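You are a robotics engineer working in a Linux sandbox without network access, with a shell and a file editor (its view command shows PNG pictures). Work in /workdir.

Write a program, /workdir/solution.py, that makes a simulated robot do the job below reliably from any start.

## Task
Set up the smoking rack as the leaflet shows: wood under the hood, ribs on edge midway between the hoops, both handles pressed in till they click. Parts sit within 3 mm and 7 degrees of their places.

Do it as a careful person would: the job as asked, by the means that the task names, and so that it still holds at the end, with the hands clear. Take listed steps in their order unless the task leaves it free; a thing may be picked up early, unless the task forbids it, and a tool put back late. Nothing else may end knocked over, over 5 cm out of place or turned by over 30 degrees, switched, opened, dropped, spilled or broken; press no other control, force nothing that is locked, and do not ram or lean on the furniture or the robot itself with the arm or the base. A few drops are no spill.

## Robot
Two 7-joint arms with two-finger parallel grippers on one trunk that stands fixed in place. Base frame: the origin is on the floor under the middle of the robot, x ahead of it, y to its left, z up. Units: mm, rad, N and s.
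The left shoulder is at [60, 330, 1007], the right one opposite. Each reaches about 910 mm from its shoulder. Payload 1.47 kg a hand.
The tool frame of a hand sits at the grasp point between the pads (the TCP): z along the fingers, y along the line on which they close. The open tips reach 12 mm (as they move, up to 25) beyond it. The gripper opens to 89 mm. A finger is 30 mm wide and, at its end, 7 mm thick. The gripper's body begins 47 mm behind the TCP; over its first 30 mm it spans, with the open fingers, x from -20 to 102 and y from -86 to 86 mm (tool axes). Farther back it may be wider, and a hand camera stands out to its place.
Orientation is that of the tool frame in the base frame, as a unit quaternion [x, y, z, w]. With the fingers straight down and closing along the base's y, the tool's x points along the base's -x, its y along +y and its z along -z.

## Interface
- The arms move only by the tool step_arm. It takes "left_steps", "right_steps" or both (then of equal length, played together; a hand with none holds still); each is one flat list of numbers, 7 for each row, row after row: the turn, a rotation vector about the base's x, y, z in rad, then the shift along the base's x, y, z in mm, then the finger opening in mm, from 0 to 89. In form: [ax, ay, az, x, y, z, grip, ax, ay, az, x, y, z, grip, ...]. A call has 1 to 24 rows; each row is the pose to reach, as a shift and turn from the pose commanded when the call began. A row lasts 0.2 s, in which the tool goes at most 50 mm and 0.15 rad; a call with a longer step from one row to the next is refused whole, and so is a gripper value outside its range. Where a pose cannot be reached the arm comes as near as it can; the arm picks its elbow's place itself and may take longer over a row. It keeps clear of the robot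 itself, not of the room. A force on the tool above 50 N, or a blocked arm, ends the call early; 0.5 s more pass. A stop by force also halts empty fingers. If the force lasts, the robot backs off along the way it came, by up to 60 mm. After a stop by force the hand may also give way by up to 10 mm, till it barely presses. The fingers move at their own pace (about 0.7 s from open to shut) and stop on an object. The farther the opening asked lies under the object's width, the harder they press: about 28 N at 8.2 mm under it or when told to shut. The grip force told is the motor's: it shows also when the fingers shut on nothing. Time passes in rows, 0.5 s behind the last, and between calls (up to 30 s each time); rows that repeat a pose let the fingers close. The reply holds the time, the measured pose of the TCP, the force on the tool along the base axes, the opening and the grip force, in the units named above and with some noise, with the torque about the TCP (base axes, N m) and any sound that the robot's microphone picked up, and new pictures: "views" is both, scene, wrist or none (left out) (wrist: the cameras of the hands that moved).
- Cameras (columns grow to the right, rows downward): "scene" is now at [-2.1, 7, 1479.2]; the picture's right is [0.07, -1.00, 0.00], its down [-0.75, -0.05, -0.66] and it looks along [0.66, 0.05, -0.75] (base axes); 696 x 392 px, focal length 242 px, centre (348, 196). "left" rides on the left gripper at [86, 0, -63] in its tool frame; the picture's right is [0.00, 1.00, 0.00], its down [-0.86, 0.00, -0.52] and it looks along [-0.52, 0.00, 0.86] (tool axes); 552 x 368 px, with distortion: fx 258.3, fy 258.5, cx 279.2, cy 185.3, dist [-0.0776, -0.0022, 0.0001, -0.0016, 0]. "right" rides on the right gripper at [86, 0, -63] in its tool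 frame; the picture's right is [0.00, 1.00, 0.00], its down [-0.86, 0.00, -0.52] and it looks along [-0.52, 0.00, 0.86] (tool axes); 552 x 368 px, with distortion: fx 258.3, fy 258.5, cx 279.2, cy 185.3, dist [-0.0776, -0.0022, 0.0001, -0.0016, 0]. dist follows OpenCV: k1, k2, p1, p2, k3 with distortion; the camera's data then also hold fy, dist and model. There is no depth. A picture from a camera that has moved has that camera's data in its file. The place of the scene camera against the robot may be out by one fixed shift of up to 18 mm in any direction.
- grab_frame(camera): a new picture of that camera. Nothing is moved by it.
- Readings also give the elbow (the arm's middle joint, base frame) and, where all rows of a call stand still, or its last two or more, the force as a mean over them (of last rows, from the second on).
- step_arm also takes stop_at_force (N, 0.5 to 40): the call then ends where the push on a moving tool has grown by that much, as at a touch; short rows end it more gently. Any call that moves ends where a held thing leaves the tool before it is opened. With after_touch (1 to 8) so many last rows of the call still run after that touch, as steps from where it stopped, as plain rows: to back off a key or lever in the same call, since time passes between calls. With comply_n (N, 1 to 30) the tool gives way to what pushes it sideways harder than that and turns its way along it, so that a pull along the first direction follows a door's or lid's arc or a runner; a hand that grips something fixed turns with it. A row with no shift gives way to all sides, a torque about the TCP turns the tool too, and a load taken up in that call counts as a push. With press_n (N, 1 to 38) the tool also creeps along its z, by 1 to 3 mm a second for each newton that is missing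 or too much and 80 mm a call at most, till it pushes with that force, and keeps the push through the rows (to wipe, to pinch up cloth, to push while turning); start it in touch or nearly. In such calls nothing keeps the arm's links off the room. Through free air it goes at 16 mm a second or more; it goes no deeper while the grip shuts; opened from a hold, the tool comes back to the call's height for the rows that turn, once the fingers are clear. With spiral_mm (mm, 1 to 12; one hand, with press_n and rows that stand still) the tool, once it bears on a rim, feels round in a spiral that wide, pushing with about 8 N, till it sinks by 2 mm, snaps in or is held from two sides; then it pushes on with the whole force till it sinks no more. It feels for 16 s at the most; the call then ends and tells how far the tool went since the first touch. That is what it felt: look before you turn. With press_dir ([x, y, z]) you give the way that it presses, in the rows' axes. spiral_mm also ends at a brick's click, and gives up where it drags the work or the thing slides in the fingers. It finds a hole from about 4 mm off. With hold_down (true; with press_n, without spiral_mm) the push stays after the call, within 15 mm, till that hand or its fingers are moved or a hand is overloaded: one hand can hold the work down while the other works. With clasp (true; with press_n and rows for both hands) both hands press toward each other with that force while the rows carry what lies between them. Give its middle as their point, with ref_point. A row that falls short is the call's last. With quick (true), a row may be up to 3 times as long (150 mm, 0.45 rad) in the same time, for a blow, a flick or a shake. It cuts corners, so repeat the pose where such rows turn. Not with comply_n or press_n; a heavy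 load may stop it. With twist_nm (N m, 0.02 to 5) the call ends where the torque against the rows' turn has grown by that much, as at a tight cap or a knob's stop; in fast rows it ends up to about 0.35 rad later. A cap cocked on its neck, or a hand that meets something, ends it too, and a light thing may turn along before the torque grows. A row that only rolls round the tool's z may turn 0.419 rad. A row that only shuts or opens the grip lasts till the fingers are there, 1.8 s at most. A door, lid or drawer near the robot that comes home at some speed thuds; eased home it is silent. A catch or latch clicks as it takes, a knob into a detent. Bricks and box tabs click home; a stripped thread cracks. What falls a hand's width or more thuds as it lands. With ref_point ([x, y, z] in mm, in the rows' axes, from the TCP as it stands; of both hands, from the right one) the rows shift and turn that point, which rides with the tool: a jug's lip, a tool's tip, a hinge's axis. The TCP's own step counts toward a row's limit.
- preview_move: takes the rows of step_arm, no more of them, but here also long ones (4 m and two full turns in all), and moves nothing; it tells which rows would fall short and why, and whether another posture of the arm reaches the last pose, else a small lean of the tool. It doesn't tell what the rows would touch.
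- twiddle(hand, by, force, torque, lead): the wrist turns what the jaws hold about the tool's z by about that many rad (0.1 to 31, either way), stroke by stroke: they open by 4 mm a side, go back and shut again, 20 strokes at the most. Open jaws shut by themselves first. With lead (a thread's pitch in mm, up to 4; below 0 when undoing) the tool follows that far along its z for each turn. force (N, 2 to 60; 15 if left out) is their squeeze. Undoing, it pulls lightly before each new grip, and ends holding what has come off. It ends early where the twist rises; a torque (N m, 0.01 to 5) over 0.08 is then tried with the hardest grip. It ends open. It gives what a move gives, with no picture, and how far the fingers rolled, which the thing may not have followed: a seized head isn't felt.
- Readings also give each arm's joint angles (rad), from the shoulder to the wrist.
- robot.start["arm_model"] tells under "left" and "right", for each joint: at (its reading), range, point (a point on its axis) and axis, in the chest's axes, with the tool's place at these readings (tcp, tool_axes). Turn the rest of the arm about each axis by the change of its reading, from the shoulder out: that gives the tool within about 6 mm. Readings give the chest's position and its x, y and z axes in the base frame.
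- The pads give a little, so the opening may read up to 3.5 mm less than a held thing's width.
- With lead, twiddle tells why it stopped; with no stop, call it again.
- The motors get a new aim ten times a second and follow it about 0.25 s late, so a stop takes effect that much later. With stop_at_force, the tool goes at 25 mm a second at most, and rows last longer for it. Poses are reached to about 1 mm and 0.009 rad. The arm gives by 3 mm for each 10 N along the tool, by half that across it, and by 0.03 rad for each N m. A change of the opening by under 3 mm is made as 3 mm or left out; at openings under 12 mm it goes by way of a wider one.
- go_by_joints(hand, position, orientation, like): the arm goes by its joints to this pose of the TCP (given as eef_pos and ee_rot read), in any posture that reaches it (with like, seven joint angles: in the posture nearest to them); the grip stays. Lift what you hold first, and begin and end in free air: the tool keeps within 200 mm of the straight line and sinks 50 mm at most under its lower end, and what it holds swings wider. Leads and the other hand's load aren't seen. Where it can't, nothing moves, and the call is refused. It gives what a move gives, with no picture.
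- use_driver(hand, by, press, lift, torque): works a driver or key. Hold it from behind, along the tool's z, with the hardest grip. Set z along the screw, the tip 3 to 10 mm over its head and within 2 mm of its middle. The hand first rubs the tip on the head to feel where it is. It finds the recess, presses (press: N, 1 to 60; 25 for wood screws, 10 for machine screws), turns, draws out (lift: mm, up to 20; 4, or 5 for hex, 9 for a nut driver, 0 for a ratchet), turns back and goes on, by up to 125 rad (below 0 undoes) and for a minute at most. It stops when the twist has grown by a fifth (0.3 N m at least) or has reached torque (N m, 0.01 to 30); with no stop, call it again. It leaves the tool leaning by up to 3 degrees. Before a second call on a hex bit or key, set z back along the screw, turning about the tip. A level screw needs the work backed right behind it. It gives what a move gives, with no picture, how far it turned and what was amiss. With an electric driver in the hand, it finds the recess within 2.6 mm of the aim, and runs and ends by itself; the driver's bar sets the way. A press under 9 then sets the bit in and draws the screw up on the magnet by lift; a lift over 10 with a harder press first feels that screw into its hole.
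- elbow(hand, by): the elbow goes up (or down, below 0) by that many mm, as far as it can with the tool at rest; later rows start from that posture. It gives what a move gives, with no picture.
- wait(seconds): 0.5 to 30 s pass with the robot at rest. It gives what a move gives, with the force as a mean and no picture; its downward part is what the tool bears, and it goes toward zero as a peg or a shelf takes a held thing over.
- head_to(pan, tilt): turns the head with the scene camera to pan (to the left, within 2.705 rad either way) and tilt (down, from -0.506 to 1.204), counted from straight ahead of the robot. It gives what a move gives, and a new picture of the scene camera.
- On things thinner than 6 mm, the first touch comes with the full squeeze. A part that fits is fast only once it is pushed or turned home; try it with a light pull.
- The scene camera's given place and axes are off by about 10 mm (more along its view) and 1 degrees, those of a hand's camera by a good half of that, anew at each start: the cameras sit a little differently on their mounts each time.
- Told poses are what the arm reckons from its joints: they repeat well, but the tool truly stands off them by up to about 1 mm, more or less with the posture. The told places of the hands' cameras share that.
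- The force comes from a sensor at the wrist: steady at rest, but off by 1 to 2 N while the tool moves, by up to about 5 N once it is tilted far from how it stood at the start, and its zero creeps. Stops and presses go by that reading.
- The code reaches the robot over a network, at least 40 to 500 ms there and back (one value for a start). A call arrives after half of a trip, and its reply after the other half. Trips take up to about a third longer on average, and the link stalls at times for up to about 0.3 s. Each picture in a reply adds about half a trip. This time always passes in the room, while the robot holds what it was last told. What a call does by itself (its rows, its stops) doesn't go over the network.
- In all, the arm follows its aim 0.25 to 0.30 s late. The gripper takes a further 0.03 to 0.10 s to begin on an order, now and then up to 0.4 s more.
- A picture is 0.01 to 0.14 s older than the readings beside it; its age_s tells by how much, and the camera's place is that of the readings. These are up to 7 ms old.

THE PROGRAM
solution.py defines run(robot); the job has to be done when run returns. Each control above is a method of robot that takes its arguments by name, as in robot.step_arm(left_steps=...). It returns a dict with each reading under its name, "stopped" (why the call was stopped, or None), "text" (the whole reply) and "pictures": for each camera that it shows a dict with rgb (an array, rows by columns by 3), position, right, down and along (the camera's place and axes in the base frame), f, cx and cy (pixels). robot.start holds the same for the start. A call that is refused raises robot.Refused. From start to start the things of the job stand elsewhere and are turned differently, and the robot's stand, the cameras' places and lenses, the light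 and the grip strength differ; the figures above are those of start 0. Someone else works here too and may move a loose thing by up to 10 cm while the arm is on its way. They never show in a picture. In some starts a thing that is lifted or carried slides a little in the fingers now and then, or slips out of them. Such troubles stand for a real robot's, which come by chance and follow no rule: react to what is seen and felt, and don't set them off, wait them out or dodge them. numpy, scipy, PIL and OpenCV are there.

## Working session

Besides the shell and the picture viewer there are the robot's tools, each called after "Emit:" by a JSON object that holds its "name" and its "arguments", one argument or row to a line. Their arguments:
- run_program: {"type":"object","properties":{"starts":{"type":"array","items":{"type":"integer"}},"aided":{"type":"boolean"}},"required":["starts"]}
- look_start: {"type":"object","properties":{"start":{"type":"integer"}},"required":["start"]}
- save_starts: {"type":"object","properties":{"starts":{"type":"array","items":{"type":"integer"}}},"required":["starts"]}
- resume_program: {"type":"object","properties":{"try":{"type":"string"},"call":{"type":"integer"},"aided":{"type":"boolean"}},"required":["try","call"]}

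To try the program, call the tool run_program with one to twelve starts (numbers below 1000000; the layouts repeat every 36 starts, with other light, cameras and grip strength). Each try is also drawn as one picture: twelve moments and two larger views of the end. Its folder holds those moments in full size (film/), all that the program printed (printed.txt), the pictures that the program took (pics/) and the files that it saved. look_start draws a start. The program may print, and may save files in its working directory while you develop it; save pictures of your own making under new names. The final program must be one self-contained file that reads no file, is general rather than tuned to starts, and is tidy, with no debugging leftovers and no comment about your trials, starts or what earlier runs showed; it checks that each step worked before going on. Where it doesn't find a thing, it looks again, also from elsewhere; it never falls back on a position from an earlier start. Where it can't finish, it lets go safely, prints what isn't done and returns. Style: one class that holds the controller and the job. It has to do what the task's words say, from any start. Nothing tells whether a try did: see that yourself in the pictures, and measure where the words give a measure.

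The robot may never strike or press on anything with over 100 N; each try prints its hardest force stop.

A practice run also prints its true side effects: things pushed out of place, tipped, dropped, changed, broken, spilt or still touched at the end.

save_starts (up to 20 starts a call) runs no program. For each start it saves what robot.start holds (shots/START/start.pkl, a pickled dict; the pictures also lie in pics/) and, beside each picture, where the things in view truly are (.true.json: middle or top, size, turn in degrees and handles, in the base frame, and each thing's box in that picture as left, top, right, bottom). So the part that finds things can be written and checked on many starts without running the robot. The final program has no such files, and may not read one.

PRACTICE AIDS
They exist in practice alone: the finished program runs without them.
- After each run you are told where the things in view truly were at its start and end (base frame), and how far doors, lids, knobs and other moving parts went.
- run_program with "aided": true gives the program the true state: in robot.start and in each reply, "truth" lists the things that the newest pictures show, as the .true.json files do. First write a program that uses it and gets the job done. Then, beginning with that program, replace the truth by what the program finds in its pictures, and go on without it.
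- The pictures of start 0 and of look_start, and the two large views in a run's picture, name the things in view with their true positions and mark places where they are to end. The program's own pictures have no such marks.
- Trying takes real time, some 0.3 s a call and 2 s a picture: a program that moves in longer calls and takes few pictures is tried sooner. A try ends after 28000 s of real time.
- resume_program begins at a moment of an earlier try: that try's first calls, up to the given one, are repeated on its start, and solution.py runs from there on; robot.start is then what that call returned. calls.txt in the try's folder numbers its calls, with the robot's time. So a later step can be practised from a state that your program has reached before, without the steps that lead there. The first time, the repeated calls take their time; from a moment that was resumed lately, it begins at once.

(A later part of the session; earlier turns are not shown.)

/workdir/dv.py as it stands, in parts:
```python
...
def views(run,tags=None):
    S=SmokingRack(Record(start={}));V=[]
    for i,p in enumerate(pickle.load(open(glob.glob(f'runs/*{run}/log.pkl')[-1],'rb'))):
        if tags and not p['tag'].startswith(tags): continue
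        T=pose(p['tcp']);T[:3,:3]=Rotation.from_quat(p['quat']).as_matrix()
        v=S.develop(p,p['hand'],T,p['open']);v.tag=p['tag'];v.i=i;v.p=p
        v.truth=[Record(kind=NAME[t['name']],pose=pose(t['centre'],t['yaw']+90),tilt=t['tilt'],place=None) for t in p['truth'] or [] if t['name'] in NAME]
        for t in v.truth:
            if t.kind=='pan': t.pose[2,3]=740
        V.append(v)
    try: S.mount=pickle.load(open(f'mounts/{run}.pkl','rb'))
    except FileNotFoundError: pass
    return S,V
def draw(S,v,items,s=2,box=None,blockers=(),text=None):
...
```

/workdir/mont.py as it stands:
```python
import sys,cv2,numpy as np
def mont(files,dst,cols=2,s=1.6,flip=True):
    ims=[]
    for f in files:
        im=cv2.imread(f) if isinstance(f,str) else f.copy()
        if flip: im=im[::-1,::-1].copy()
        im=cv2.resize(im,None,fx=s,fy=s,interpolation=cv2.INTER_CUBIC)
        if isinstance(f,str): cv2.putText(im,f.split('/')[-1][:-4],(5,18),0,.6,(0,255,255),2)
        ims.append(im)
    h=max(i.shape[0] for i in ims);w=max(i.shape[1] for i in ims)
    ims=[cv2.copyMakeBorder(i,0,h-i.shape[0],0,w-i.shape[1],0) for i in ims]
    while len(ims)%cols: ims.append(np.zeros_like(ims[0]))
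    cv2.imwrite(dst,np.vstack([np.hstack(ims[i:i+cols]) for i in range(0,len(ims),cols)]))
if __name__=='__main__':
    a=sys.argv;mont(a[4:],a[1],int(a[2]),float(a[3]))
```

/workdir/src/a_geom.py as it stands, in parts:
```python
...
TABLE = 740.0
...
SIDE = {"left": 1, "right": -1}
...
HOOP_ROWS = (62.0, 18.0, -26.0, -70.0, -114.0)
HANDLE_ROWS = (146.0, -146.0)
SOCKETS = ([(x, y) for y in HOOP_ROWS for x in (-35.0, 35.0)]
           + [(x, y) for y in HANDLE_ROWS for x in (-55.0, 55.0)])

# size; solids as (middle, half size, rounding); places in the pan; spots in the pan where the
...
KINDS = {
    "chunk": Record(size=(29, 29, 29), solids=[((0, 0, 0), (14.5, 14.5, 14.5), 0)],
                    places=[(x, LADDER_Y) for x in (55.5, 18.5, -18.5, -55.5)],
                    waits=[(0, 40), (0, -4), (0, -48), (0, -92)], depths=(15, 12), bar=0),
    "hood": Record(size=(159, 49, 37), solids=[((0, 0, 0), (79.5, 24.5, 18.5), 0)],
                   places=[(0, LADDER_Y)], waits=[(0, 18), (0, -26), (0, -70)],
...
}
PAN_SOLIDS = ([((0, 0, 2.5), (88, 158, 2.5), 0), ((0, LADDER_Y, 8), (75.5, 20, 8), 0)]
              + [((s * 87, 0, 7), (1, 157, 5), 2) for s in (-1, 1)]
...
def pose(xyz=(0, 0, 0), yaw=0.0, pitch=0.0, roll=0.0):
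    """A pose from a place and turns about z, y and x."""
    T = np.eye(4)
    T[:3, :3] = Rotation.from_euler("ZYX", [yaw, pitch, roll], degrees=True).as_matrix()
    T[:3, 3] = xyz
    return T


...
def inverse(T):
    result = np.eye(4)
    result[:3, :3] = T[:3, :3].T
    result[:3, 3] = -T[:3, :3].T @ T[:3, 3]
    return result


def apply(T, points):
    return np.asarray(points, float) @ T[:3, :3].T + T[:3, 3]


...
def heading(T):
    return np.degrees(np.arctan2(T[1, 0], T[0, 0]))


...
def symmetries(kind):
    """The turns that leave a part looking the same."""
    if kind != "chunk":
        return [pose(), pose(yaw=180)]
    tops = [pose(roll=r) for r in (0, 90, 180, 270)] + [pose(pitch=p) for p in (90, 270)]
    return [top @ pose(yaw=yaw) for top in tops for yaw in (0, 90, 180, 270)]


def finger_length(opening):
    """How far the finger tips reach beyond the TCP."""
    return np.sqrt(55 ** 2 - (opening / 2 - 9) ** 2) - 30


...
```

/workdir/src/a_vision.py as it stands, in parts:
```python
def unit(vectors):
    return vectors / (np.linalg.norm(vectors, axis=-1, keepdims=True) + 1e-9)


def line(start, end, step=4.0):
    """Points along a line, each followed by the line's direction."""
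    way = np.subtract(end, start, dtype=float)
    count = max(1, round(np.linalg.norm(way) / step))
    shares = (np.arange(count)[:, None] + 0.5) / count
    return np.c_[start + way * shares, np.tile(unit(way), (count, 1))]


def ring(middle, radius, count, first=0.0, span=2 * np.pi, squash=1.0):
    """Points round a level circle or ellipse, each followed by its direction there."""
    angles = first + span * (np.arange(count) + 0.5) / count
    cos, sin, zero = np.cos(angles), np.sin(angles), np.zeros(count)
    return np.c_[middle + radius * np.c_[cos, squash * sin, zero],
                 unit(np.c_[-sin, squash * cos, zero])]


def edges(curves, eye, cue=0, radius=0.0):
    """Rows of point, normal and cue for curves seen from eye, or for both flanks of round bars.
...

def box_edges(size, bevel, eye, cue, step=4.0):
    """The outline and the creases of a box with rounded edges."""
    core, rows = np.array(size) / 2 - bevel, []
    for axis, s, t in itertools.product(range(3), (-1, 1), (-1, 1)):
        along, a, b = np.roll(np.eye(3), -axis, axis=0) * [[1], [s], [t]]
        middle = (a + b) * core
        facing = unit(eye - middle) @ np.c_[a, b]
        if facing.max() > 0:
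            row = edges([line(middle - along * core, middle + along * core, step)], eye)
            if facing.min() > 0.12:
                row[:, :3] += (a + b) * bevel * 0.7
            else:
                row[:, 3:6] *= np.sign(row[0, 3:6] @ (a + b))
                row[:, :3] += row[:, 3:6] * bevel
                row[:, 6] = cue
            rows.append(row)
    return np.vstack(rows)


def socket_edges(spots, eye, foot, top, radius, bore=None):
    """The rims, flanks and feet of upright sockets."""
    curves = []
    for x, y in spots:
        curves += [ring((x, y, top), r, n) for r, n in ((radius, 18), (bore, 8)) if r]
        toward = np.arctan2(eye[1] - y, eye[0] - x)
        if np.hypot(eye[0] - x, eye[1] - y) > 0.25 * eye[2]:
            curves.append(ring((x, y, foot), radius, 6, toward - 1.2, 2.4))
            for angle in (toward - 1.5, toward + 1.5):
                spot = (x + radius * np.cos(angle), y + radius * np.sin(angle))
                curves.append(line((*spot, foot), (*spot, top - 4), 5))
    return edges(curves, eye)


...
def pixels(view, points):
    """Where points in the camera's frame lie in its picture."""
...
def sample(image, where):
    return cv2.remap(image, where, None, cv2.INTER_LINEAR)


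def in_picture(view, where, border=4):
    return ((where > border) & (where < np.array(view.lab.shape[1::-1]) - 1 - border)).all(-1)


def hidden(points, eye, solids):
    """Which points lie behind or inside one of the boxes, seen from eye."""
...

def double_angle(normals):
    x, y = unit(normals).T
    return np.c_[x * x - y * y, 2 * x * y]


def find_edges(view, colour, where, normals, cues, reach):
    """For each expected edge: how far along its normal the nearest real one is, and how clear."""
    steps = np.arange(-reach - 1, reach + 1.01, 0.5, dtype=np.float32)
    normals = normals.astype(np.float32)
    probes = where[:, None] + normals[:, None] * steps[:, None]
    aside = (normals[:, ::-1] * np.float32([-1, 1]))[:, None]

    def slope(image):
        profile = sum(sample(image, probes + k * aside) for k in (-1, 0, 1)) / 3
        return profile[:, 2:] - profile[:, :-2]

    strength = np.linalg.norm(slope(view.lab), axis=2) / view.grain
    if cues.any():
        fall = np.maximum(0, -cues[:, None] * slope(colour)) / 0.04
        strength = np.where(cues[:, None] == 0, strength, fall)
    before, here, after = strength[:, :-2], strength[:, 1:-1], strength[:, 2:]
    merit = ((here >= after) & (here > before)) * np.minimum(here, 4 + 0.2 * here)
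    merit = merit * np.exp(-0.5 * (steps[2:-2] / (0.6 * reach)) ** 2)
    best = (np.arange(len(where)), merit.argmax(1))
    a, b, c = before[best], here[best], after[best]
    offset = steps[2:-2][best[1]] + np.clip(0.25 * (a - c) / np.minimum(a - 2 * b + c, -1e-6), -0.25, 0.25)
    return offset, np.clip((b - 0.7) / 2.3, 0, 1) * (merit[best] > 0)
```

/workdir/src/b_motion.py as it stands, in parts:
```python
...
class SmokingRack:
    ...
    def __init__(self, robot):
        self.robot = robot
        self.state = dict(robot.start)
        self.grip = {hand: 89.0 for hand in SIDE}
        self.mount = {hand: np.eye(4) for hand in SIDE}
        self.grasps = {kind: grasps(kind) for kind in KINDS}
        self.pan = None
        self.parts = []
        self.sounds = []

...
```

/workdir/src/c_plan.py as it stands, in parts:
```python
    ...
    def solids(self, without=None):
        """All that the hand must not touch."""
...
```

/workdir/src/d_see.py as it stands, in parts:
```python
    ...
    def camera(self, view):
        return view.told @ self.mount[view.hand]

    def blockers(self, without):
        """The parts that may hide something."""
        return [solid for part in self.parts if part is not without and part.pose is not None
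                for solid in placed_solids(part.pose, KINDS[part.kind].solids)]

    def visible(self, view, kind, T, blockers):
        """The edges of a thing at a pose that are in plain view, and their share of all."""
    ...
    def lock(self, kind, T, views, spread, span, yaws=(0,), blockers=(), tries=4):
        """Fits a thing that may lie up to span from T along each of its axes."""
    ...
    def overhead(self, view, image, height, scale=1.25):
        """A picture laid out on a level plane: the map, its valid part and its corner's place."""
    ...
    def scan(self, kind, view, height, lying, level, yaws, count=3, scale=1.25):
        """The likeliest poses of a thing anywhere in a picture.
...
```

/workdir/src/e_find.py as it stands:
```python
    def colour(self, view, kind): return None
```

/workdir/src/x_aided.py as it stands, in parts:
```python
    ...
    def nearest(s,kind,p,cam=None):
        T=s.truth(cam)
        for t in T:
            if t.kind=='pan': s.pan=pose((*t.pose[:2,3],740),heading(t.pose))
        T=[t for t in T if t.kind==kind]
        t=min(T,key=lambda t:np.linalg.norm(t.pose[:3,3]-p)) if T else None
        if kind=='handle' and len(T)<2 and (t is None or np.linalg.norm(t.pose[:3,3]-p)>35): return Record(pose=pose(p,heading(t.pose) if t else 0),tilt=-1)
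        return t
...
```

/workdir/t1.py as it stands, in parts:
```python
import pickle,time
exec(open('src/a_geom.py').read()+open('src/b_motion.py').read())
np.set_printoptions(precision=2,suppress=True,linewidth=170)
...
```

View /workdir/v/a.png

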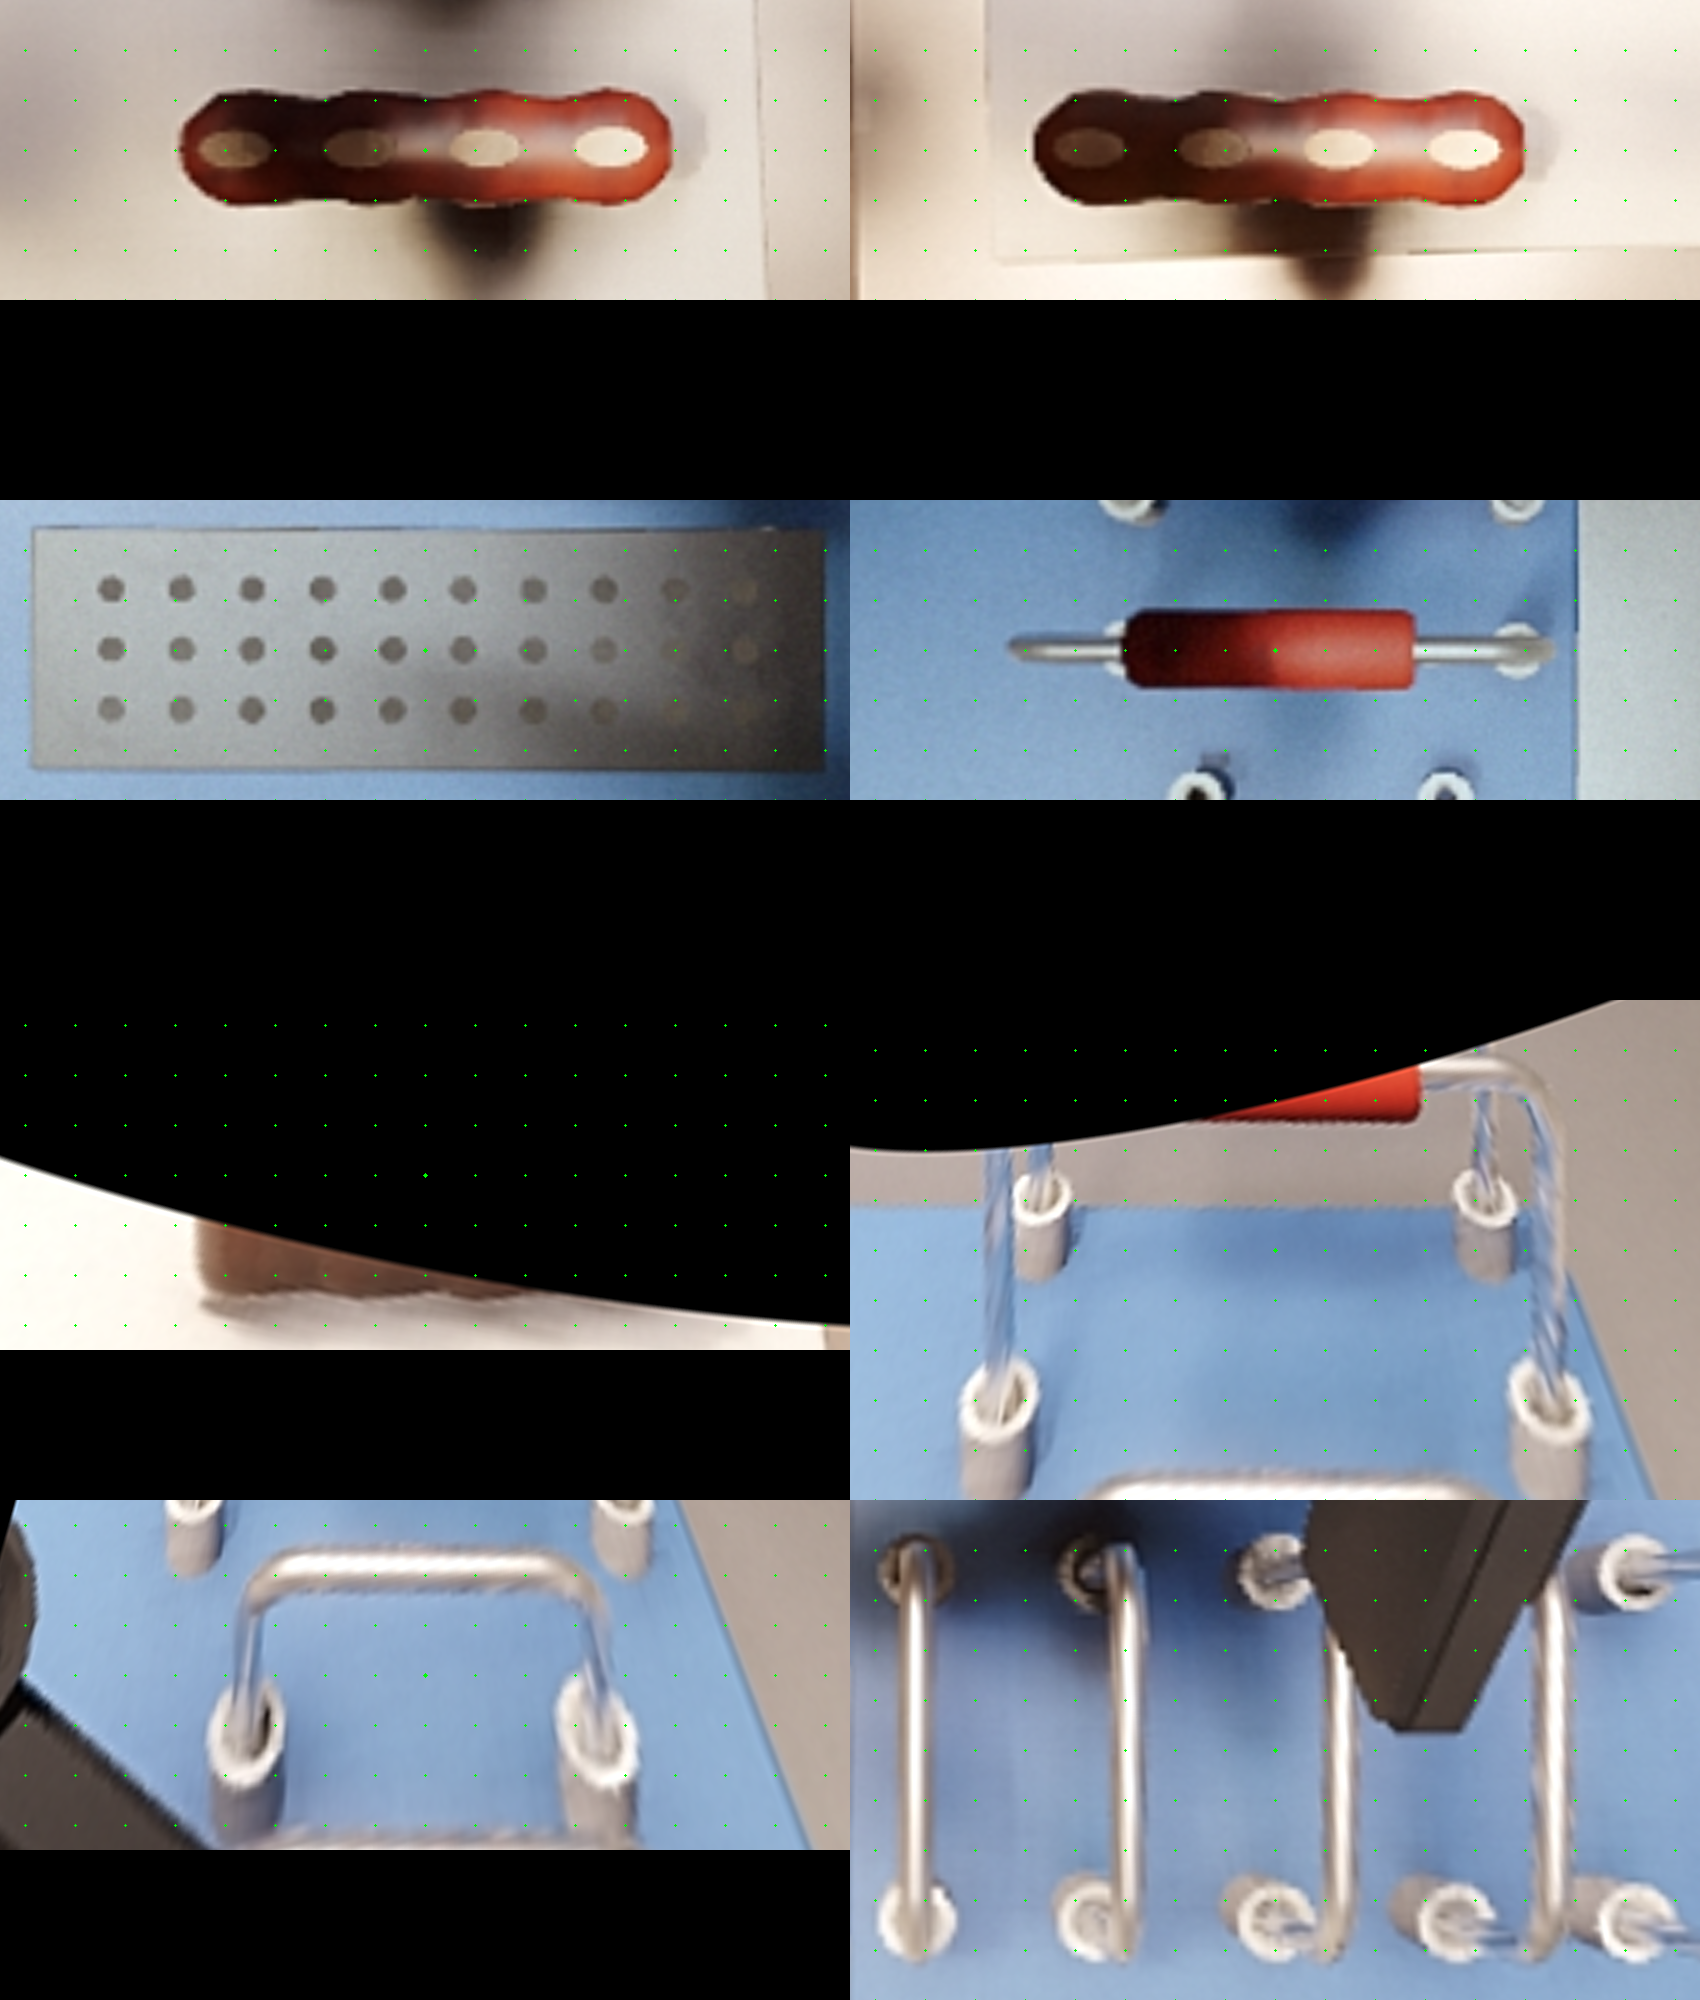

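```bash
cd /workdir && python3 - <<'E'
s=open('src/a_vision.py').read()
a=s.index('def box_edges(');b=s.index('def socket_edges(')
s=s[:a]+'''def outline(corners, eye, cue, step=3.5):
    """The outline of the convex body with these corners."""
    look = unit(corners.mean(0) - eye)
    across = unit(np.cross(look, np.eye(3)[np.abs(look).argmin()]))
    rays = corners - eye
    flat = rays @ np.c_[across, np.cross(look, across)] / (rays @ look)[:, None] * (rays @ look).mean()
    order = cv2.convexHull(flat.astype(np.float32), returnPoints=False)[:, 0]
    order = np.r_[order, order[0]]
    lengths = np.r_[0, np.cumsum(np.linalg.norm(np.diff(flat[order], axis=0), axis=1))]
    at = np.interp(np.arange(step / 2, lengths[-1], step), lengths, np.arange(len(order)))
    first, ways = corners[order[at.astype(int)]], np.diff(corners[order], axis=0)[at.astype(int)]
    rows = edges([np.c_[first + ways * (at % 1)[:, None], ways]], eye, cue)
    rows[:, 3:6] *= np.sign(((rows[:, :3] - corners.mean(0)) * rows[:, 3:6]).sum(1))[:, None]
    return rows


def creases(size, eye):
    """The edges of a box between two faces that are both in view."""
    half, curves = np.array(size) / 2, [np.zeros((0, 6))]
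    for axis, s, t in itertools.product(range(3), (-1, 1), (-1, 1)):
        along, a, b = np.roll(np.eye(3), -axis, axis=0) * [[1], [s], [t]]
        middle = (a + b) * half
        if (unit(eye - middle) @ np.c_[a, b]).min() > 0.15:
            curves.append(line(middle - along * (half - 2), middle + along * (half - 2)))
    return edges(curves, eye)


def mirrored(points):
    """Points of one octant with their mirror images in the others."""
    return np.vstack([np.multiply(points, signs) for signs in itertools.product((-1, 1), repeat=3)])


'''+s[b:]
open('src/a_vision.py','w').write(s)
E
cat > src/a_edges.py <<'E'

def board_edges(eye):
    return socket_edges([(s * HALF_SPAN[kind], y) for kind, y in HOLDERS for s in (-1, 1)],
                        eye, 10, 24, 7.4, 4.9)


def chunk_edges(eye):
    corners = mirrored([np.roll((14.5, 13.5, 13.5), i) for i in range(3)])
    return np.vstack([outline(corners, eye, 1, 3), creases((28.4,) * 3, eye)])


def hood_edges(eye):
    rows = [outline(mirrored([(79.5, 24.5, 18.5)]), eye, 0, 4), creases((159, 49, 37), eye)]
    if eye[2] > 40:
        rows.append(edges([ring((x, y, 18.5), 2.75, 6, x) for x in range(-63, 64, 14)
                           for y in (-12, 0, 12)], eye))
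    return np.vstack(rows)


def rib_edges(eye):
    corners = mirrored(np.vstack([ring((37.5, 0, z), r, 5, -0.2, 2.0, 0.92)[:, :3]
                                  for z, r in ((24, 12.3), (27, 11), (28.5, 9))]))
    rows = [outline(corners, eye, 1, 4)]
    if eye[2] > 50:
        bones = edges([ring((x, 0, 29), 7, 12, squash=0.55) for x in BONES], eye, -1)
        inward = np.repeat([(x, 0, 29) for x in BONES], 12, axis=0) - bones[:, :3]
        bones[:, 3:6] *= -np.sign((inward * bones[:, 3:6]).sum(1))[:, None]
        rows.append(bones)
    return np.vstack(rows)


def wire(half_span, foot, top, bend, gap):
    """The middle line of a wire arch, less a gap in the middle of its bar."""
    corner = ring((half_span - bend, top - bend, 0), bend, 5, 0, np.pi / 2)[:, [0, 2, 1, 3, 5, 4]]
    half = np.vstack([line((half_span, 0, foot), (half_span, 0, top - bend), 3), corner,
                      line((gap, 0, top), (half_span - bend, 0, top), 3)])
    return [half, half * (-1, 1, 1, -1, 1, 1)]


def hoop_edges(eye):
    return edges(wire(35, -9, 22, 11, 0), eye, radius=2.9)


def handle_edges(eye):
    disc = ring((0, 0, 0), 1, 16)[:, [2, 0, 1]]
    sleeve = np.vstack([disc * r + (s * x, 0, 36) for x, r in ((27.5, 8), (29, 6.8)) for s in (-1, 1)])
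    return np.vstack([outline(sleeve, eye, 1, 2), edges(wire(55, -28, 36, 12, 32), eye, radius=2.9)])


EDGES = {"pan": pan_edges, "board": board_edges, "chunk": chunk_edges, "hood": hood_edges,
         "hoop": hoop_edges, "rib": rib_edges, "handle": handle_edges}
E
python3 - <<'E'
s=open('/workdir/src/a_geom.py').read()
s=s.replace('''SOCKETS = ([(x, y) for y in HOOP_ROWS for x in (-35.0, 35.0)]
           + [(x, y) for y in HANDLE_ROWS for x in (-55.0, 55.0)])
''','''HALF_SPAN = {"hoop": 35.0, "handle": 55.0}
SOCKETS = [(s * HALF_SPAN[kind], y) for kind, rows in (("hoop", HOOP_ROWS), ("handle", HANDLE_ROWS))
           for y in rows for s in (-1, 1)]
HOLDERS = [("hoop", y) for y in range(-115, 30, 36)] + [("handle", 71), ("handle", 115)]
BONES = (-37.5, -12.5, 12.5, 37.5)
''')
open('/workdir/src/a_geom.py','w').write(s)
E
cat > t5.py <<'E'
from dv import *
R=['start36','start38','start41','start42','start48','start66']
for run in R:
    S,V=views(run,('survey','cal','pick','at chunk','hover chunk'))
    for h in SIDE:
        D={k:[] for k in('grey','chunk','rib','bone','handle')}
        for v in V:
            if v.hand!=h: continue
            cam=S.camera(v);S.parts=[t for t in v.truth if t.kind in KINDS]
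            def add(k,t,P):
                P=apply(t.pose,P);P=P[~hidden(P,cam[:3,3],v.fingers+S.blockers(t))]
                uv=pixels(v,apply(inverse(cam),P));uv=uv[in_picture(v,uv)]
                if len(uv): D[k].append(sample(v.rgb,uv[None])[0])
            for t in v.truth:
                G=np.array(list(itertools.product((-1,-.3,.3,1),repeat=3)))
                if t.kind=='pan': add('grey',t,np.array([(x,y,5) for x in(-60,0,60) for y in(40,-4,-48,-92)]))
                if t.kind=='chunk': add('chunk',t,G*8)
                if t.kind=='rib': add('rib',t,np.array([(x,y,26) for x in(-25,0,25) for y in(-7,7)]));add('bone',t,np.array([(x,0,29) for x in BONES]))
                if t.kind=='handle': add('handle',t,G*(20,3,0)+(0,0,36))
        o='%s %s'%(run,h[0])
        for k,d in D.items():
            if not d: continue
            c=np.vstack(d);l=np.log(c+.03);rg=l[:,0]-l[:,1];gb=l[:,1]-l[:,2]
            if k=='grey':
                for lo,hi in((.3,.7),(.7,.88),(.88,1.1)):
                    m=(c[:,1]>lo)&(c[:,1]<hi)
                    if m.sum()>3: o+=' g%.1f(%.2f %.2f)'%(lo,np.median(rg[m]),np.median(gb[m]))
            elif k in('chunk','rib'): o+=' | %s rg%s gb%s'%(k,np.percentile(rg,[3,50,97]),np.percentile(gb,[3,50,97]))
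        print(o)
E
python3 t5.py
```

```text
start36 l g0.3(0.08 0.11) g0.7(0.05 0.08) g0.9(0.02 0.04) | chunk rg[0.12 0.22 0.51] gb[0.29 0.45 0.66] | rib rg[0.33 0.74 0.96] gb[0.14 0.32 0.55]
start36 r g0.3(0.10 0.09) g0.7(0.08 0.08) g0.9(0.04 0.03) | chunk rg[0.13 0.2  0.51] gb[0.27 0.4  0.63] | rib rg[0.24 0.67 0.96] gb[0.09 0.27 0.53]
start38 l g0.7(0.07 0.07) g0.9(0.04 0.04) | chunk rg[0.   0.17 0.53] gb[0.13 0.3  0.59] | rib rg[0.28 0.43 0.65] gb[0.1  0.16 0.36]
start38 r g0.3(0.07 0.05) g0.7(0.05 0.05) g0.9(0.01 0.01) | chunk rg[0.08 0.19 0.49] gb[0.21 0.34 0.55] | rib rg[0.21 0.64 0.93] gb[0.05 0.21 0.45]
start41 l g0.3(0.09 0.11) g0.7(0.04 0.06) g0.9(0.01 0.02) | chunk rg[0.08 0.19 0.5 ] gb[0.2  0.37 0.62] | rib rg[0.22 0.37 0.69] gb[0.07 0.16 0.37]
start41 r g0.3(0.03 0.03) g0.7(-0.00 0.01) g0.9(-0.03 -0.01) | chunk rg[0.08 0.19 0.51] gb[0.26 0.41 0.63] | rib rg[0.17 0.72 0.95] gb[0.05 0.24 0.49]
start42 l g0.3(0.21 0.20) g0.7(0.18 0.16) g0.9(0.07 0.11) | chunk rg[0.24 0.38 0.6 ] gb[0.33 0.54 0.74] | rib rg[0.38 0.58 0.86] gb[0.18 0.3  0.56]
start42 r g0.3(0.05 0.09) g0.7(0.03 0.06) g0.9(0.01 0.03) | chunk rg[0.1  0.25 0.5 ] gb[0.28 0.48 0.65] | rib rg[0.21 0.72 0.93] gb[0.08 0.28 0.54]
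start48 l g0.3(0.04 0.04) g0.7(0.03 0.03) g0.9(-0.00 0.00) | chunk rg[0.06 0.17 0.45] gb[0.15 0.34 0.54]
start48 r g0.3(0.06 0.04) g0.7(0.04 0.03) g0.9(0.01 0.00) | chunk rg[0.1  0.24 0.52] gb[0.22 0.39 0.6 ] | rib rg[0.16 0.73 1.  ] gb[0.02 0.21 0.48]
start66 l g0.3(-0.00 0.05) g0.7(-0.03 0.03) g0.9(-0.08 -0.01) | chunk rg[0.26 0.32 0.38] gb[0.43 0.49 0.53]
start66 r g0.3(0.08 0.08) g0.7(0.06 0.06) g0.9(0.02 0.03) | chunk rg[0.08 0.19 0.53] gb[0.17 0.37 0.63] | rib rg[0.2  0.73 0.99] gb[0.07 0.33 0.63]
```

```bash
cd /workdir && python3 - <<'E'
s=open('src/a_vision.py').read()
a=s.index('    def slope(image):');b=s.index('    before, here, after')
s=s[:a]+'''    profile = sum(sample(view.lab, probes + k * aside) for k in (-1, 0, 1)) / 3
    strength = np.linalg.norm(profile[:, 2:] - profile[:, :-2], axis=2) / view.grain
    if cues.any():
        inward = 1.5 * normals[:, None] * cues[:, None, None].astype(np.float32)
        fall = sample(colour, probes[:, 1:-1] - inward) - sample(colour, probes[:, 1:-1] + inward)
        trust = np.where(cues[:, None] == 0, 1, np.clip((fall - 0.08) / 0.25, 0, 1))[:, 1:-1]
    else:
        trust = np.ones_like(strength[:, 1:-1])
'''+s[b:]
s=s.replace("merit = ((here >= after) & (here > before)) * np.minimum","merit = trust * ((here >= after) & (here > before)) * np.minimum")
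s=s.replace("* (merit[best] > 0)","* (merit[best] > 0) * trust[best]")
s=s.replace('''def double_angle(''','''def chroma(rgb):
    """Red over green and green over blue, as logarithms, which shadows hardly change."""
    return -np.diff(np.log(rgb + 0.03), axis=-1)


def double_angle(''')
open('src/a_vision.py','w').write(s)
s=open('src/b_motion.py').read()
s=s.replace("        self.grasps =","        self.grey = {hand: np.zeros((len(SHADES), 2)) for hand in SIDE}\n        self.grasps =")
open('src/b_motion.py','w').write(s)
s=open('src/a_geom.py').read()
s=s.replace("BONES =","SHADES = np.array([0.0, 0.2, 0.45, 0.65, 0.8, 0.92, 1.0])\nBONES =")
open('src/a_geom.py','w').write(s)
s=open('src/d_see.py').read()
s=s.replace('''    def blockers(self''','''    def balance(self, hand, views):
        """Learns how a camera tints grey things of each shade from views of the pan and table."""
        rgb = np.vstack([view.rgb[::3, ::3].reshape(-1, 3) for view in views])
        tints = chroma(rgb)
        plain = ((tints > -0.15) & (tints < 0.32)).all(1)
        for i, shade in enumerate(SHADES[1:], 1):
            pick = plain & (np.abs(rgb[:, 1] - shade) < (0.08 if shade < 1 else 0.02))
            if pick.sum() > 100:
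                self.grey[hand][i] = np.median(tints[pick], axis=0)
            elif shade < 1:
                self.grey[hand][i] = self.grey[hand][i - 1]

    def colour(self, view, kind):
        """A map from 0 to 1 of how much a picture has a part's colour: wood's, or else red."""
        if not view.colours:
            rg, gb = (chroma(view.rgb)[..., i] - np.interp(view.rgb[..., 1], SHADES, tint)
                      for i, tint in enumerate(self.grey[view.hand].T))
            wood, red = (gb - 0.6 * np.abs(rg) - 0.02) / 0.15, (rg - 0.7 * np.abs(gb) - 0.03) / 0.3
            view.colours = [np.clip(amount, 0, 1).astype(np.float32) for amount in (wood, red)]
        return view.colours[kind != "chunk"]

    def blockers(self''')
open('src/d_see.py','w').write(s)
open('src/e_find.py','w').write('')
s=open('dv.py').read()
s=s.replace("if tags and not p['tag'].startswith(tags)","if tags and not p['tag'].startswith(tags) and p['tag']!='cal'")
s=s.replace("    return S,V","    for h in SIDE: S.balance(h,[v for v in V if v.tag=='cal' and v.hand==h])\n    return S,[v for v in V if not tags or v.tag.startswith(tags)]")
open('dv.py','w').write(s)
E
cat > t6.py <<'E'
from dv import *
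ims=[]
for run,ids in (('start38',(4,23,40)),('start42',(3,15,93)),('start66',(12,14,93))):
    S,V=views(run)
    for i in ids:
        v=V[i];g=v.rgb.mean(2)*.4
        ims.append((np.dstack([g,np.maximum(g,S.colour(v,'chunk')),np.maximum(g,S.colour(v,'rib'))])*255).astype(np.uint8))
mont(ims,'v/a.png',3,.9,False)
E
python3 t6.py
```

```text
(no output)
```

View /workdir/v/a.png

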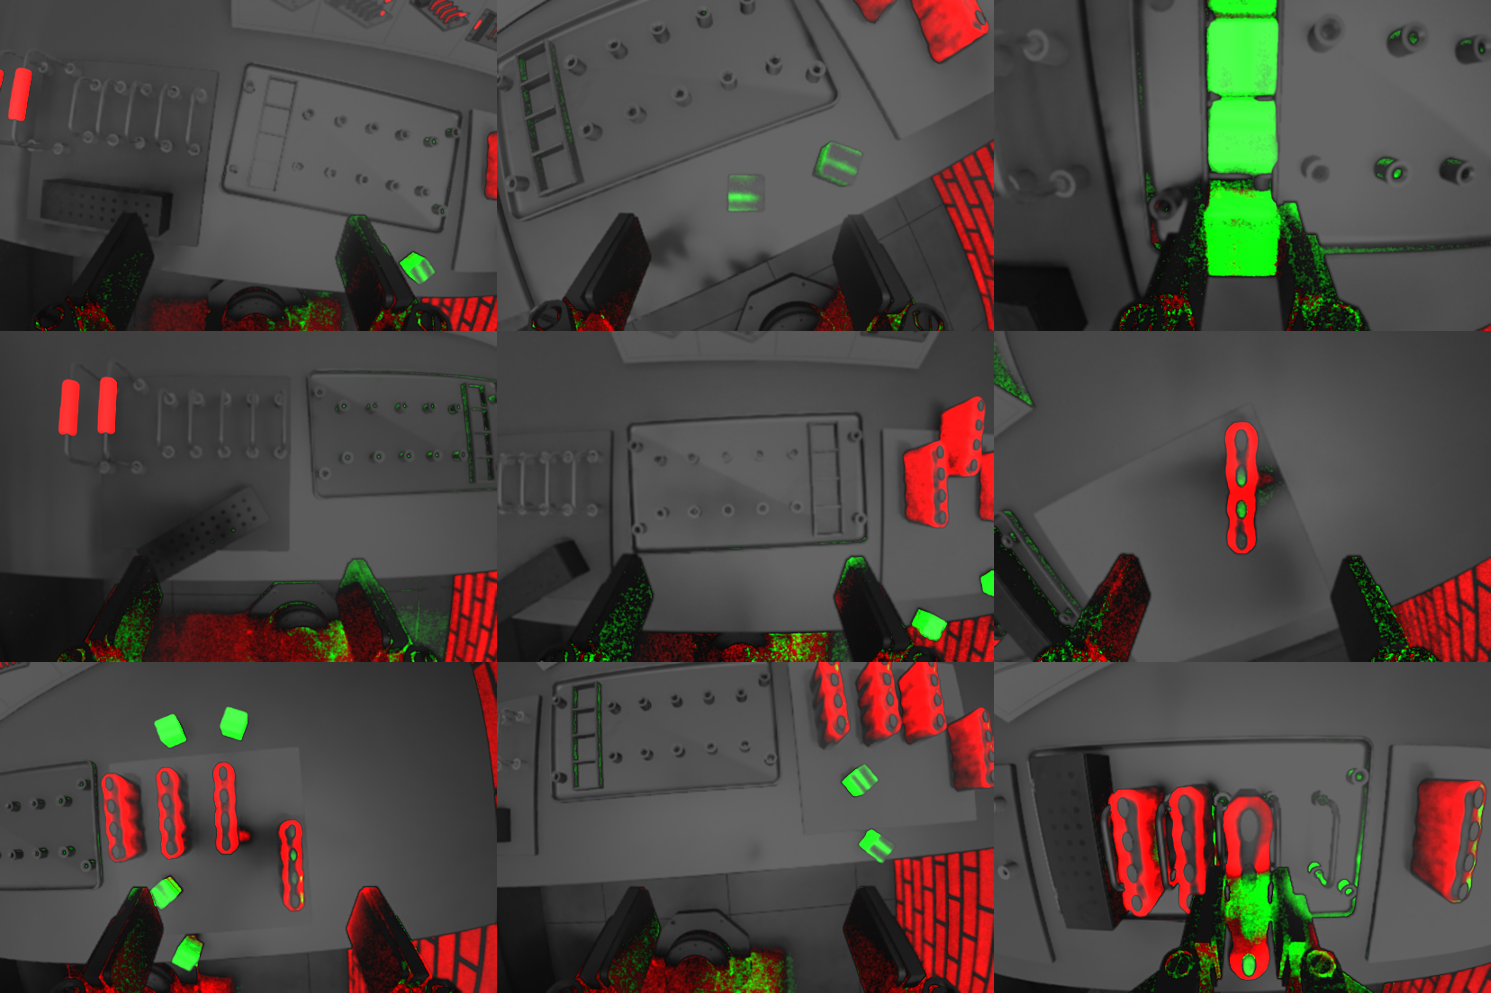

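```bash
cd /workdir && python3 - <<'E'
s=open('src/d_see.py').read()
s=s.replace('''            wood, red = (gb - 0.6 * np.abs(rg) - 0.02) / 0.15, (rg - 0.7 * np.abs(gb) - 0.03) / 0.3
''','''            dark = 1 - view.rgb[..., 1]
            wood = (gb - 0.6 * np.abs(rg) - 0.01 - 0.04 * dark) / (0.05 + 0.12 * dark)
            red = (rg - 0.7 * np.abs(gb) - 0.03) / 0.3
''')
open('src/d_see.py','w').write(s)
s=open('src/a_vision.py').read()
s=s.replace("np.log(rgb + 0.03)","np.log(rgb + 0.05)")
open('src/a_vision.py','w').write(s)
E
cat > src/e_find.py <<'E'
    # ---- Finding the things ----

    def nearest_views(self, kind, T, views, blockers, count=3):
        """The pictures that show most of a thing, and from nearest."""
        merits = [self.visible(view, kind, T, blockers)[1] ** 2
                  / np.linalg.norm((view.told - T)[:3, 3]) for view in views]
        return [views[i] for i in np.argsort(merits)[::-1][:count] if merits[i] > 0]

    def fill(self, kind, T, views, blockers):
        """How much of a chunk, rib or handle's sleeve has the right colour in the pictures."""
        middle, half, r = KINDS[kind].solids[-1]
        inner = np.array(list(itertools.product((-0.7, 0, 0.7), repeat=3)))
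        points, values = apply(T, middle + inner * (np.array(half) + r)), [[0.0]]
        for view in views:
            camera = self.camera(view)
            where = pixels(view, apply(inverse(camera), points))
            shown = in_picture(view, where) & ~hidden(points, camera[:3, 3], view.fingers + blockers)
            values.append(sample(self.colour(view, kind), where[None])[0, shown])
        return np.concatenate(values).mean()

    def judge(self, kind, fit, views, blockers):
        """Marks whether a fit is good enough to be the part."""
        fit.fill = self.fill(kind, fit.pose, views, blockers) if kind in COLOURED else 1.0
        fit.good = fit.score > SURE[kind] and fit.seen > 0.3 and fit.fill > 0.5
        return fit

    def measure_chunk(self, T, views, blockers):
        """The pose of a chunk near T, which may lie flat or lean."""
        def fitted(start, tilt):
            return self.fit("chunk", start, views, (9, 9, 9, tilt, tilt, 25), blockers, (7, 5, 3, 2))

        flat = max((fitted(pose(T[:3, 3], yaw), 0.5) for yaw in range(0, 90, 18)),
                   key=lambda fit: fit.score)
        starts = [T] + [pose(flat.pose[:3, 3], heading(flat.pose) + yaw + quarter, pitch)
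                        for yaw in (-15, 15) for quarter in (0, 90) for pitch in (-25, 25)]
        leaning = max((fitted(start, 30) for start in starts), key=lambda fit: fit.score)
        start, tilt = (leaning.pose, 30) if leaning.score > flat.score + 0.04 else (flat.pose, 1)
        return self.fit("chunk", upright("chunk", start), views, (9, 9, 9, tilt, tilt, 25), blockers,
                        (2, 1.5, 1.5))

    def measure(self, kind, T, views, blockers, span=5):
        """The pose of a part that is at most span from T."""
        if kind == "chunk":
            fit = self.measure_chunk(T, views, blockers)
        else:
            fit = self.lock(kind, T, views, (8, 8, 8, 4, 4, 6), (span, span, 6), (-2, 2), blockers)
        return self.judge(kind, fit, views, blockers)

    def blobs(self, kind, view, height, size):
        """The middles of patches of a part's colour, taken to lie at this height."""
        image, valid, corner = self.overhead(view, self.colour(view, kind), height, 2.0)
        mass = cv2.blur(image * valid, (size // 2,) * 2)
        merit = cv2.GaussianBlur(mass - cv2.blur(image, (3 * size // 2,) * 2), (0, 0), 1.5)
        peaks = np.argwhere((merit == cv2.dilate(merit, np.ones((size // 2,) * 2))) & (merit > 0.25))
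        return [pose((*(corner + 2.0 * peak[::-1]), height)) for peak in peaks]

    def hunt(self, kind, views, blockers):
        """Every part of a kind that the pictures show standing anywhere, best first."""
        guesses, found = [], []
        for view in views:
            if kind == "chunk":
                guesses += self.blobs(kind, view, TABLE + 22, 26)
            elif kind == "hood" or self.blobs(kind, view, TABLE + 50, 40):
                top = KINDS[kind].size[2]
                guesses += self.scan(kind, view, TABLE + 6 + top, pose(), top / 2,
                                     np.arange(0, 180, 4), 2 if kind == "hood" else 6, 1.5)
        for T in guesses:
            if not on_table(T) or any(overlap(kind, T, fit.pose) for fit in found if fit.good):
                continue
            near = self.nearest_views(kind, T, views, blockers)
            if kind not in COLOURED or self.fill(kind, T, near, blockers) > 0.4:
                found.append(self.measure(kind, T, near, blockers))
        result = []
        for fit in sorted(found, key=lambda fit: -fit.score * min(1, fit.seen)):
            if fit.good and on_table(fit.pose) and not any(overlap(kind, fit.pose, other.pose)
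                                                           for other in result):
                result.append(fit)
        self.dbg = found
        return result

    def hunt_fixture(self, kind, views, level, blockers=()):
        """The best fit of the pan or of the hoops' board anywhere in the pictures."""
        yaws = [yaw + flip for yaw in range(-30, 31, 2) for flip in (0, 180)]
        fits = [self.lock(kind, T, [view], (9, 9, 15, 1, 1, 3), (9, 9, 18), (-1, 1), blockers, 2)
                for view in views
                for T in self.scan(kind, view, TABLE + level, pose(), level, yaws, 2, 1.6)]
        return max(fits, key=lambda fit: fit.score * np.sqrt(fit.seen))

E
python3 - <<'E'
s=open('/workdir/src/a_geom.py').read()
s=s.replace('''def finger_length(''','''def upright(kind, T):
    """The same pose of a part, told so that its z points most nearly up."""
    return max((T @ turn for turn in symmetries(kind)), key=lambda S: S[2, 2] + 0.01 * S[0, 0])


def overlap(kind, T, other):
    """Whether two poses of a part are too close to belong to different parts."""
    reach = np.maximum(0.7 * np.array(KINDS[kind].size), 12)
    return (np.abs(apply(inverse(other), T[:3, 3])) < reach).all()


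def on_table(T):
    return 400 < T[0, 3] < 980 and abs(T[1, 3]) < 750 and TABLE - 2 < T[2, 3] < TABLE + 110


def finger_length(''')
s=s.replace("PAN_SOLIDS =",'''COLOURED = ("chunk", "rib", "handle")
SURE = {"pan": 0.35, "board": 0.35, "chunk": 0.45, "hood": 0.4, "hoop": 0.4, "rib": 0.35,
        "handle": 0.35}
PAN_SOLIDS =''')
open('/workdir/src/a_geom.py','w').write(s)
E
cat >> dv.py <<'E'
def err(kind,T,truth):
    t=min((t for t in truth if t.kind==kind),key=lambda t:np.linalg.norm((t.pose-T)[:3,3]),default=None)
    if t is None: return 'none'
    per=90 if kind=='chunk' else 180
    return '%s y%.1f t%.0f/%d'%(np.round(apply(inverse(t.pose),T[:3,3]),1),(heading(T)-heading(t.pose)+per/2)%per-per/2,np.degrees(np.arccos(min(1,T[2,2]))),t.tilt%90 if kind=='chunk' else t.tilt)
E
cat > t7.py <<'E'
from dv import *
for run in sys.argv[1:]:
    S,V=views(run,('survey',));tr=V[0].truth;print(run)
    t0=time.time();f=S.hunt_fixture('board',[v for v in V if v.hand=='left'][1:3],24)
    print(' board %.2f %.2f'%(f.score,f.seen),err('hoop',f.pose@pose((0,-115,35)),tr),err('hoop',f.pose@pose((0,29,35)),tr),err('handle',f.pose@pose((0,71,54)),tr),'%.0fs'%(time.time()-t0))
    for kind in('rib','hood','chunk'):
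        t0=time.time();R=S.hunt(kind,V,S.blockers(None))
        print('',kind,'%.0fs'%(time.time()-t0),len(S.dbg),'rej',np.array(sorted([f.score for f in S.dbg if not f.good])[-3:]))
        for f in R: print('    %.2f %.1f %.2f'%(f.score,f.seen,f.fill),err(kind,f.pose,tr))
        S.parts+=[Record(kind=kind,pose=f.pose) for f in R[:len(KINDS[kind].places)]]
E
python3 t7.py start36 start38 start42 > o1 & python3 t7.py start41 start48 start66 > o2; wait; cat o1 o2
```

```text
start36
 board 0.68 0.90 [-0.5  0.4 -0.7] y-0.2 t0/0 [-0.5 -0.1 -0.2] y-0.2 t0/0 [-0.3  0.  -0.1] y-0.2 t0/0 3s
 rib 13s 4 rej []
    0.60 3.0 0.62 [0.1 0.9 0.2] y0.2 t1/0
    0.58 3.0 0.77 [ 1.2 -0.2  0.1] y0.8 t1/0
    0.54 3.0 0.52 [-0.3 -0.5  0.5] y-0.0 t1/0
    0.50 2.4 0.63 [-0.1 -0.1 -0.1] y-0.3 t0/0
 hood 12s 15 rej [0.26 0.26 0.3 ]
    0.61 2.8 1.00 [-0.5 -0.2 -0.1] y-0.2 t0/0
 chunk 2s 4 rej []
    0.79 2.8 0.99 [ 0.2 -0.2 -0.1] y-0.2 t3/0
    0.70 3.0 0.99 [0.9 0.3 0. ] y-0.8 t1/0
    0.67 2.6 0.99 [-0.1  0.2  0.5] y1.4 t1/0
    0.65 3.0 0.98 [-0.9 -0.3 -0.3] y-1.5 t1/0
start38
 board 0.74 1.00 [ 0.2 -0.4 -0.2] y0.3 t0/0 [ 0.1 -0.4 -0.1] y0.3 t0/0 [ 0.  -0.7 -0.1] y0.3 t0/0 3s
 rib 13s 4 rej []
    0.57 3.0 0.67 [0.1 0.6 0.7] y0.4 t1/0
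    0.50 3.0 0.59 [-0.4 -0.8  0.7] y0.2 t1/0
    0.50 2.3 0.61 [0.6 1.1 1.3] y0.2 t1/0
    0.48 2.8 0.59 [0.6 1.4 0.3] y0.2 t0/0
 hood 12s 9 rej [0.22 0.27 0.27]
    0.76 2.9 1.00 [ 0.1 -0.9 -0.3] y0.3 t1/0
 chunk 4s 5 rej [0.17]
    0.72 3.0 0.99 [-0.5 -0.2 -0.7] y0.7 t19/22
    0.68 2.8 0.98 [ 0.1 -0.6  0.8] y-0.0 t3/0
    0.67 2.3 0.97 [-0.2  0.1  0.3] y-1.3 t3/0
    0.56 2.8 0.94 [-0.3  0.7  0.2] y-1.1 t1/0
start42
 board 0.66 0.93 [0.2 0.6 2.2] y0.2 t0/0 [0.8 0.6 1.8] y0.2 t0/0 [0.7 0.7 1.6] y0.2 t0/0 3s
 rib 12s 4 rej []
    0.66 3.0 0.71 [ 0.2 -0.2 -0.3] y-0.2 t1/0
    0.61 3.0 0.77 [0.  0.3 0. ] y0.1 t1/0
    0.61 3.0 0.65 [ 0.3 -0.9  0.1] y0.2 t1/0
    0.55 2.9 0.64 [-0.  -1.3  0.1] y-0.0 t1/0
 hood 11s 11 rej [0.2  0.21 0.23]
    0.61 2.8 1.00 [-0.9 -0.5  0.8] y0.3 t0/0
 chunk 1s 4 rej []
    0.82 2.4 0.97 [0.9 0.7 0.7] y32.4 t4/0
    0.66 2.7 0.98 [-0.2  0.1  0.7] y2.0 t1/0
    0.64 3.0 0.97 [ 0.2 -0.1 -0.2] y-0.9 t1/0
    0.63 2.7 0.99 [-0.1 -1.  -0.7] y-0.1 t28/30
start41
 board 0.76 0.85 [ 0.2  0.7 -0.1] y-0.2 t0/0 [-0.   0.2 -0.3] y-0.2 t0/0 [ 0.5  0.  -0.4] y-0.2 t0/0 4s
 rib 13s 4 rej []
    0.69 2.7 0.78 [111.6  40.6  -0.1] y70.9 t2/0
    0.59 3.0 0.65 [0.3 1.5 0.8] y-0.2 t2/0
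    0.58 3.0 0.64 [0.1 0.1 0.2] y0.3 t1/0
    0.52 3.0 0.61 [0.6 0.1 0.2] y-0.2 t0/0
 hood 10s 14 rej [0.27 0.28 0.35]
    0.76 2.6 1.00 [-0.5  0.6  0.1] y-0.2 t0/0
 chunk 1s 4 rej []
    0.76 3.0 0.99 [-0.3 -0.1 -0.3] y-0.3 t21/24
    0.72 2.7 0.98 [0.  0.  1.7] y-0.0 t4/0
    0.66 2.5 0.98 [ 0.3  0.4 -0.2] y-2.3 t19/21
    0.61 3.0 0.95 [ 0.4 -0.5 -0.4] y-0.6 t1/0
start48
 board 0.61 1.00 [ 1.6  0.4 -0.8] y-0.2 t0/0 [ 1.7  0.8 -0.7] y-0.2 t0/0 [ 1.6  0.6 -0.6] y-0.2 t0/0 3s
 rib 14s 4 rej []
    0.64 3.0 0.77 [0.3 0.4 0.6] y0.4 t2/0
    0.55 2.4 0.62 [0.1 1.2 0.9] y0.6 t2/0
    0.55 2.7 0.62 [0.6 1.2 0.5] y0.3 t0/0
    0.53 3.0 0.62 [ 0.4 -0.2  0.6] y0.3 t1/0
 hood 13s 9 rej [0.23 0.25 0.26]
    0.40 2.9 1.00 [28.6 -2.1 -1.8] y-0.3 t0/0
 chunk 1s 4 rej []
    0.86 2.0 0.98 [-0.4 -1.   0.1] y2.0 t21/23
    0.82 2.5 0.99 [ 0.4 -0.8  0.5] y0.6 t3/0
    0.68 1.4 0.95 [ 0.  -0.1  0.2] y-1.0 t3/0
    0.64 3.0 0.95 [-0.  -0.3  0.5] y0.9 t1/0
start66
 board 0.73 1.00 [-0.2  0.3  0.8] y-0.2 t0/0 [-0.3  0.3  0.6] y-0.2 t0/0 [0.1 0.3 0.5] y-0.2 t0/0 3s
 rib 12s 5 rej [0.42]
    0.63 2.8 0.77 [-0.3  0.2  0.2] y0.8 t1/0
    0.58 2.6 0.52 [ 0.4 -0.1  0.4] y0.1 t1/0
    0.53 2.9 0.54 [ 0.  -0.6 -0. ] y0.4 t1/0
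    0.51 2.8 0.52 [-0.2  0.4  0.1] y0.4 t0/0
 hood 9s 8 rej [0.25 0.26 0.38]
    0.65 2.9 1.00 [ 0.5 -0.3  0.4] y-0.2 t0/0
 chunk 1s 4 rej []
    0.85 2.0 0.97 [-0.2 -0.1  0. ] y-0.4 t3/0
    0.85 2.9 0.98 [ 0.6 -0.5 -0.1] y0.2 t2/0
    0.74 3.0 0.94 [-0.5 -0.1 -1.4] y-2.9 t14/17
    0.73 2.7 0.97 [ 0.1  0.1 -0.2] y-0.6 t0/0
```

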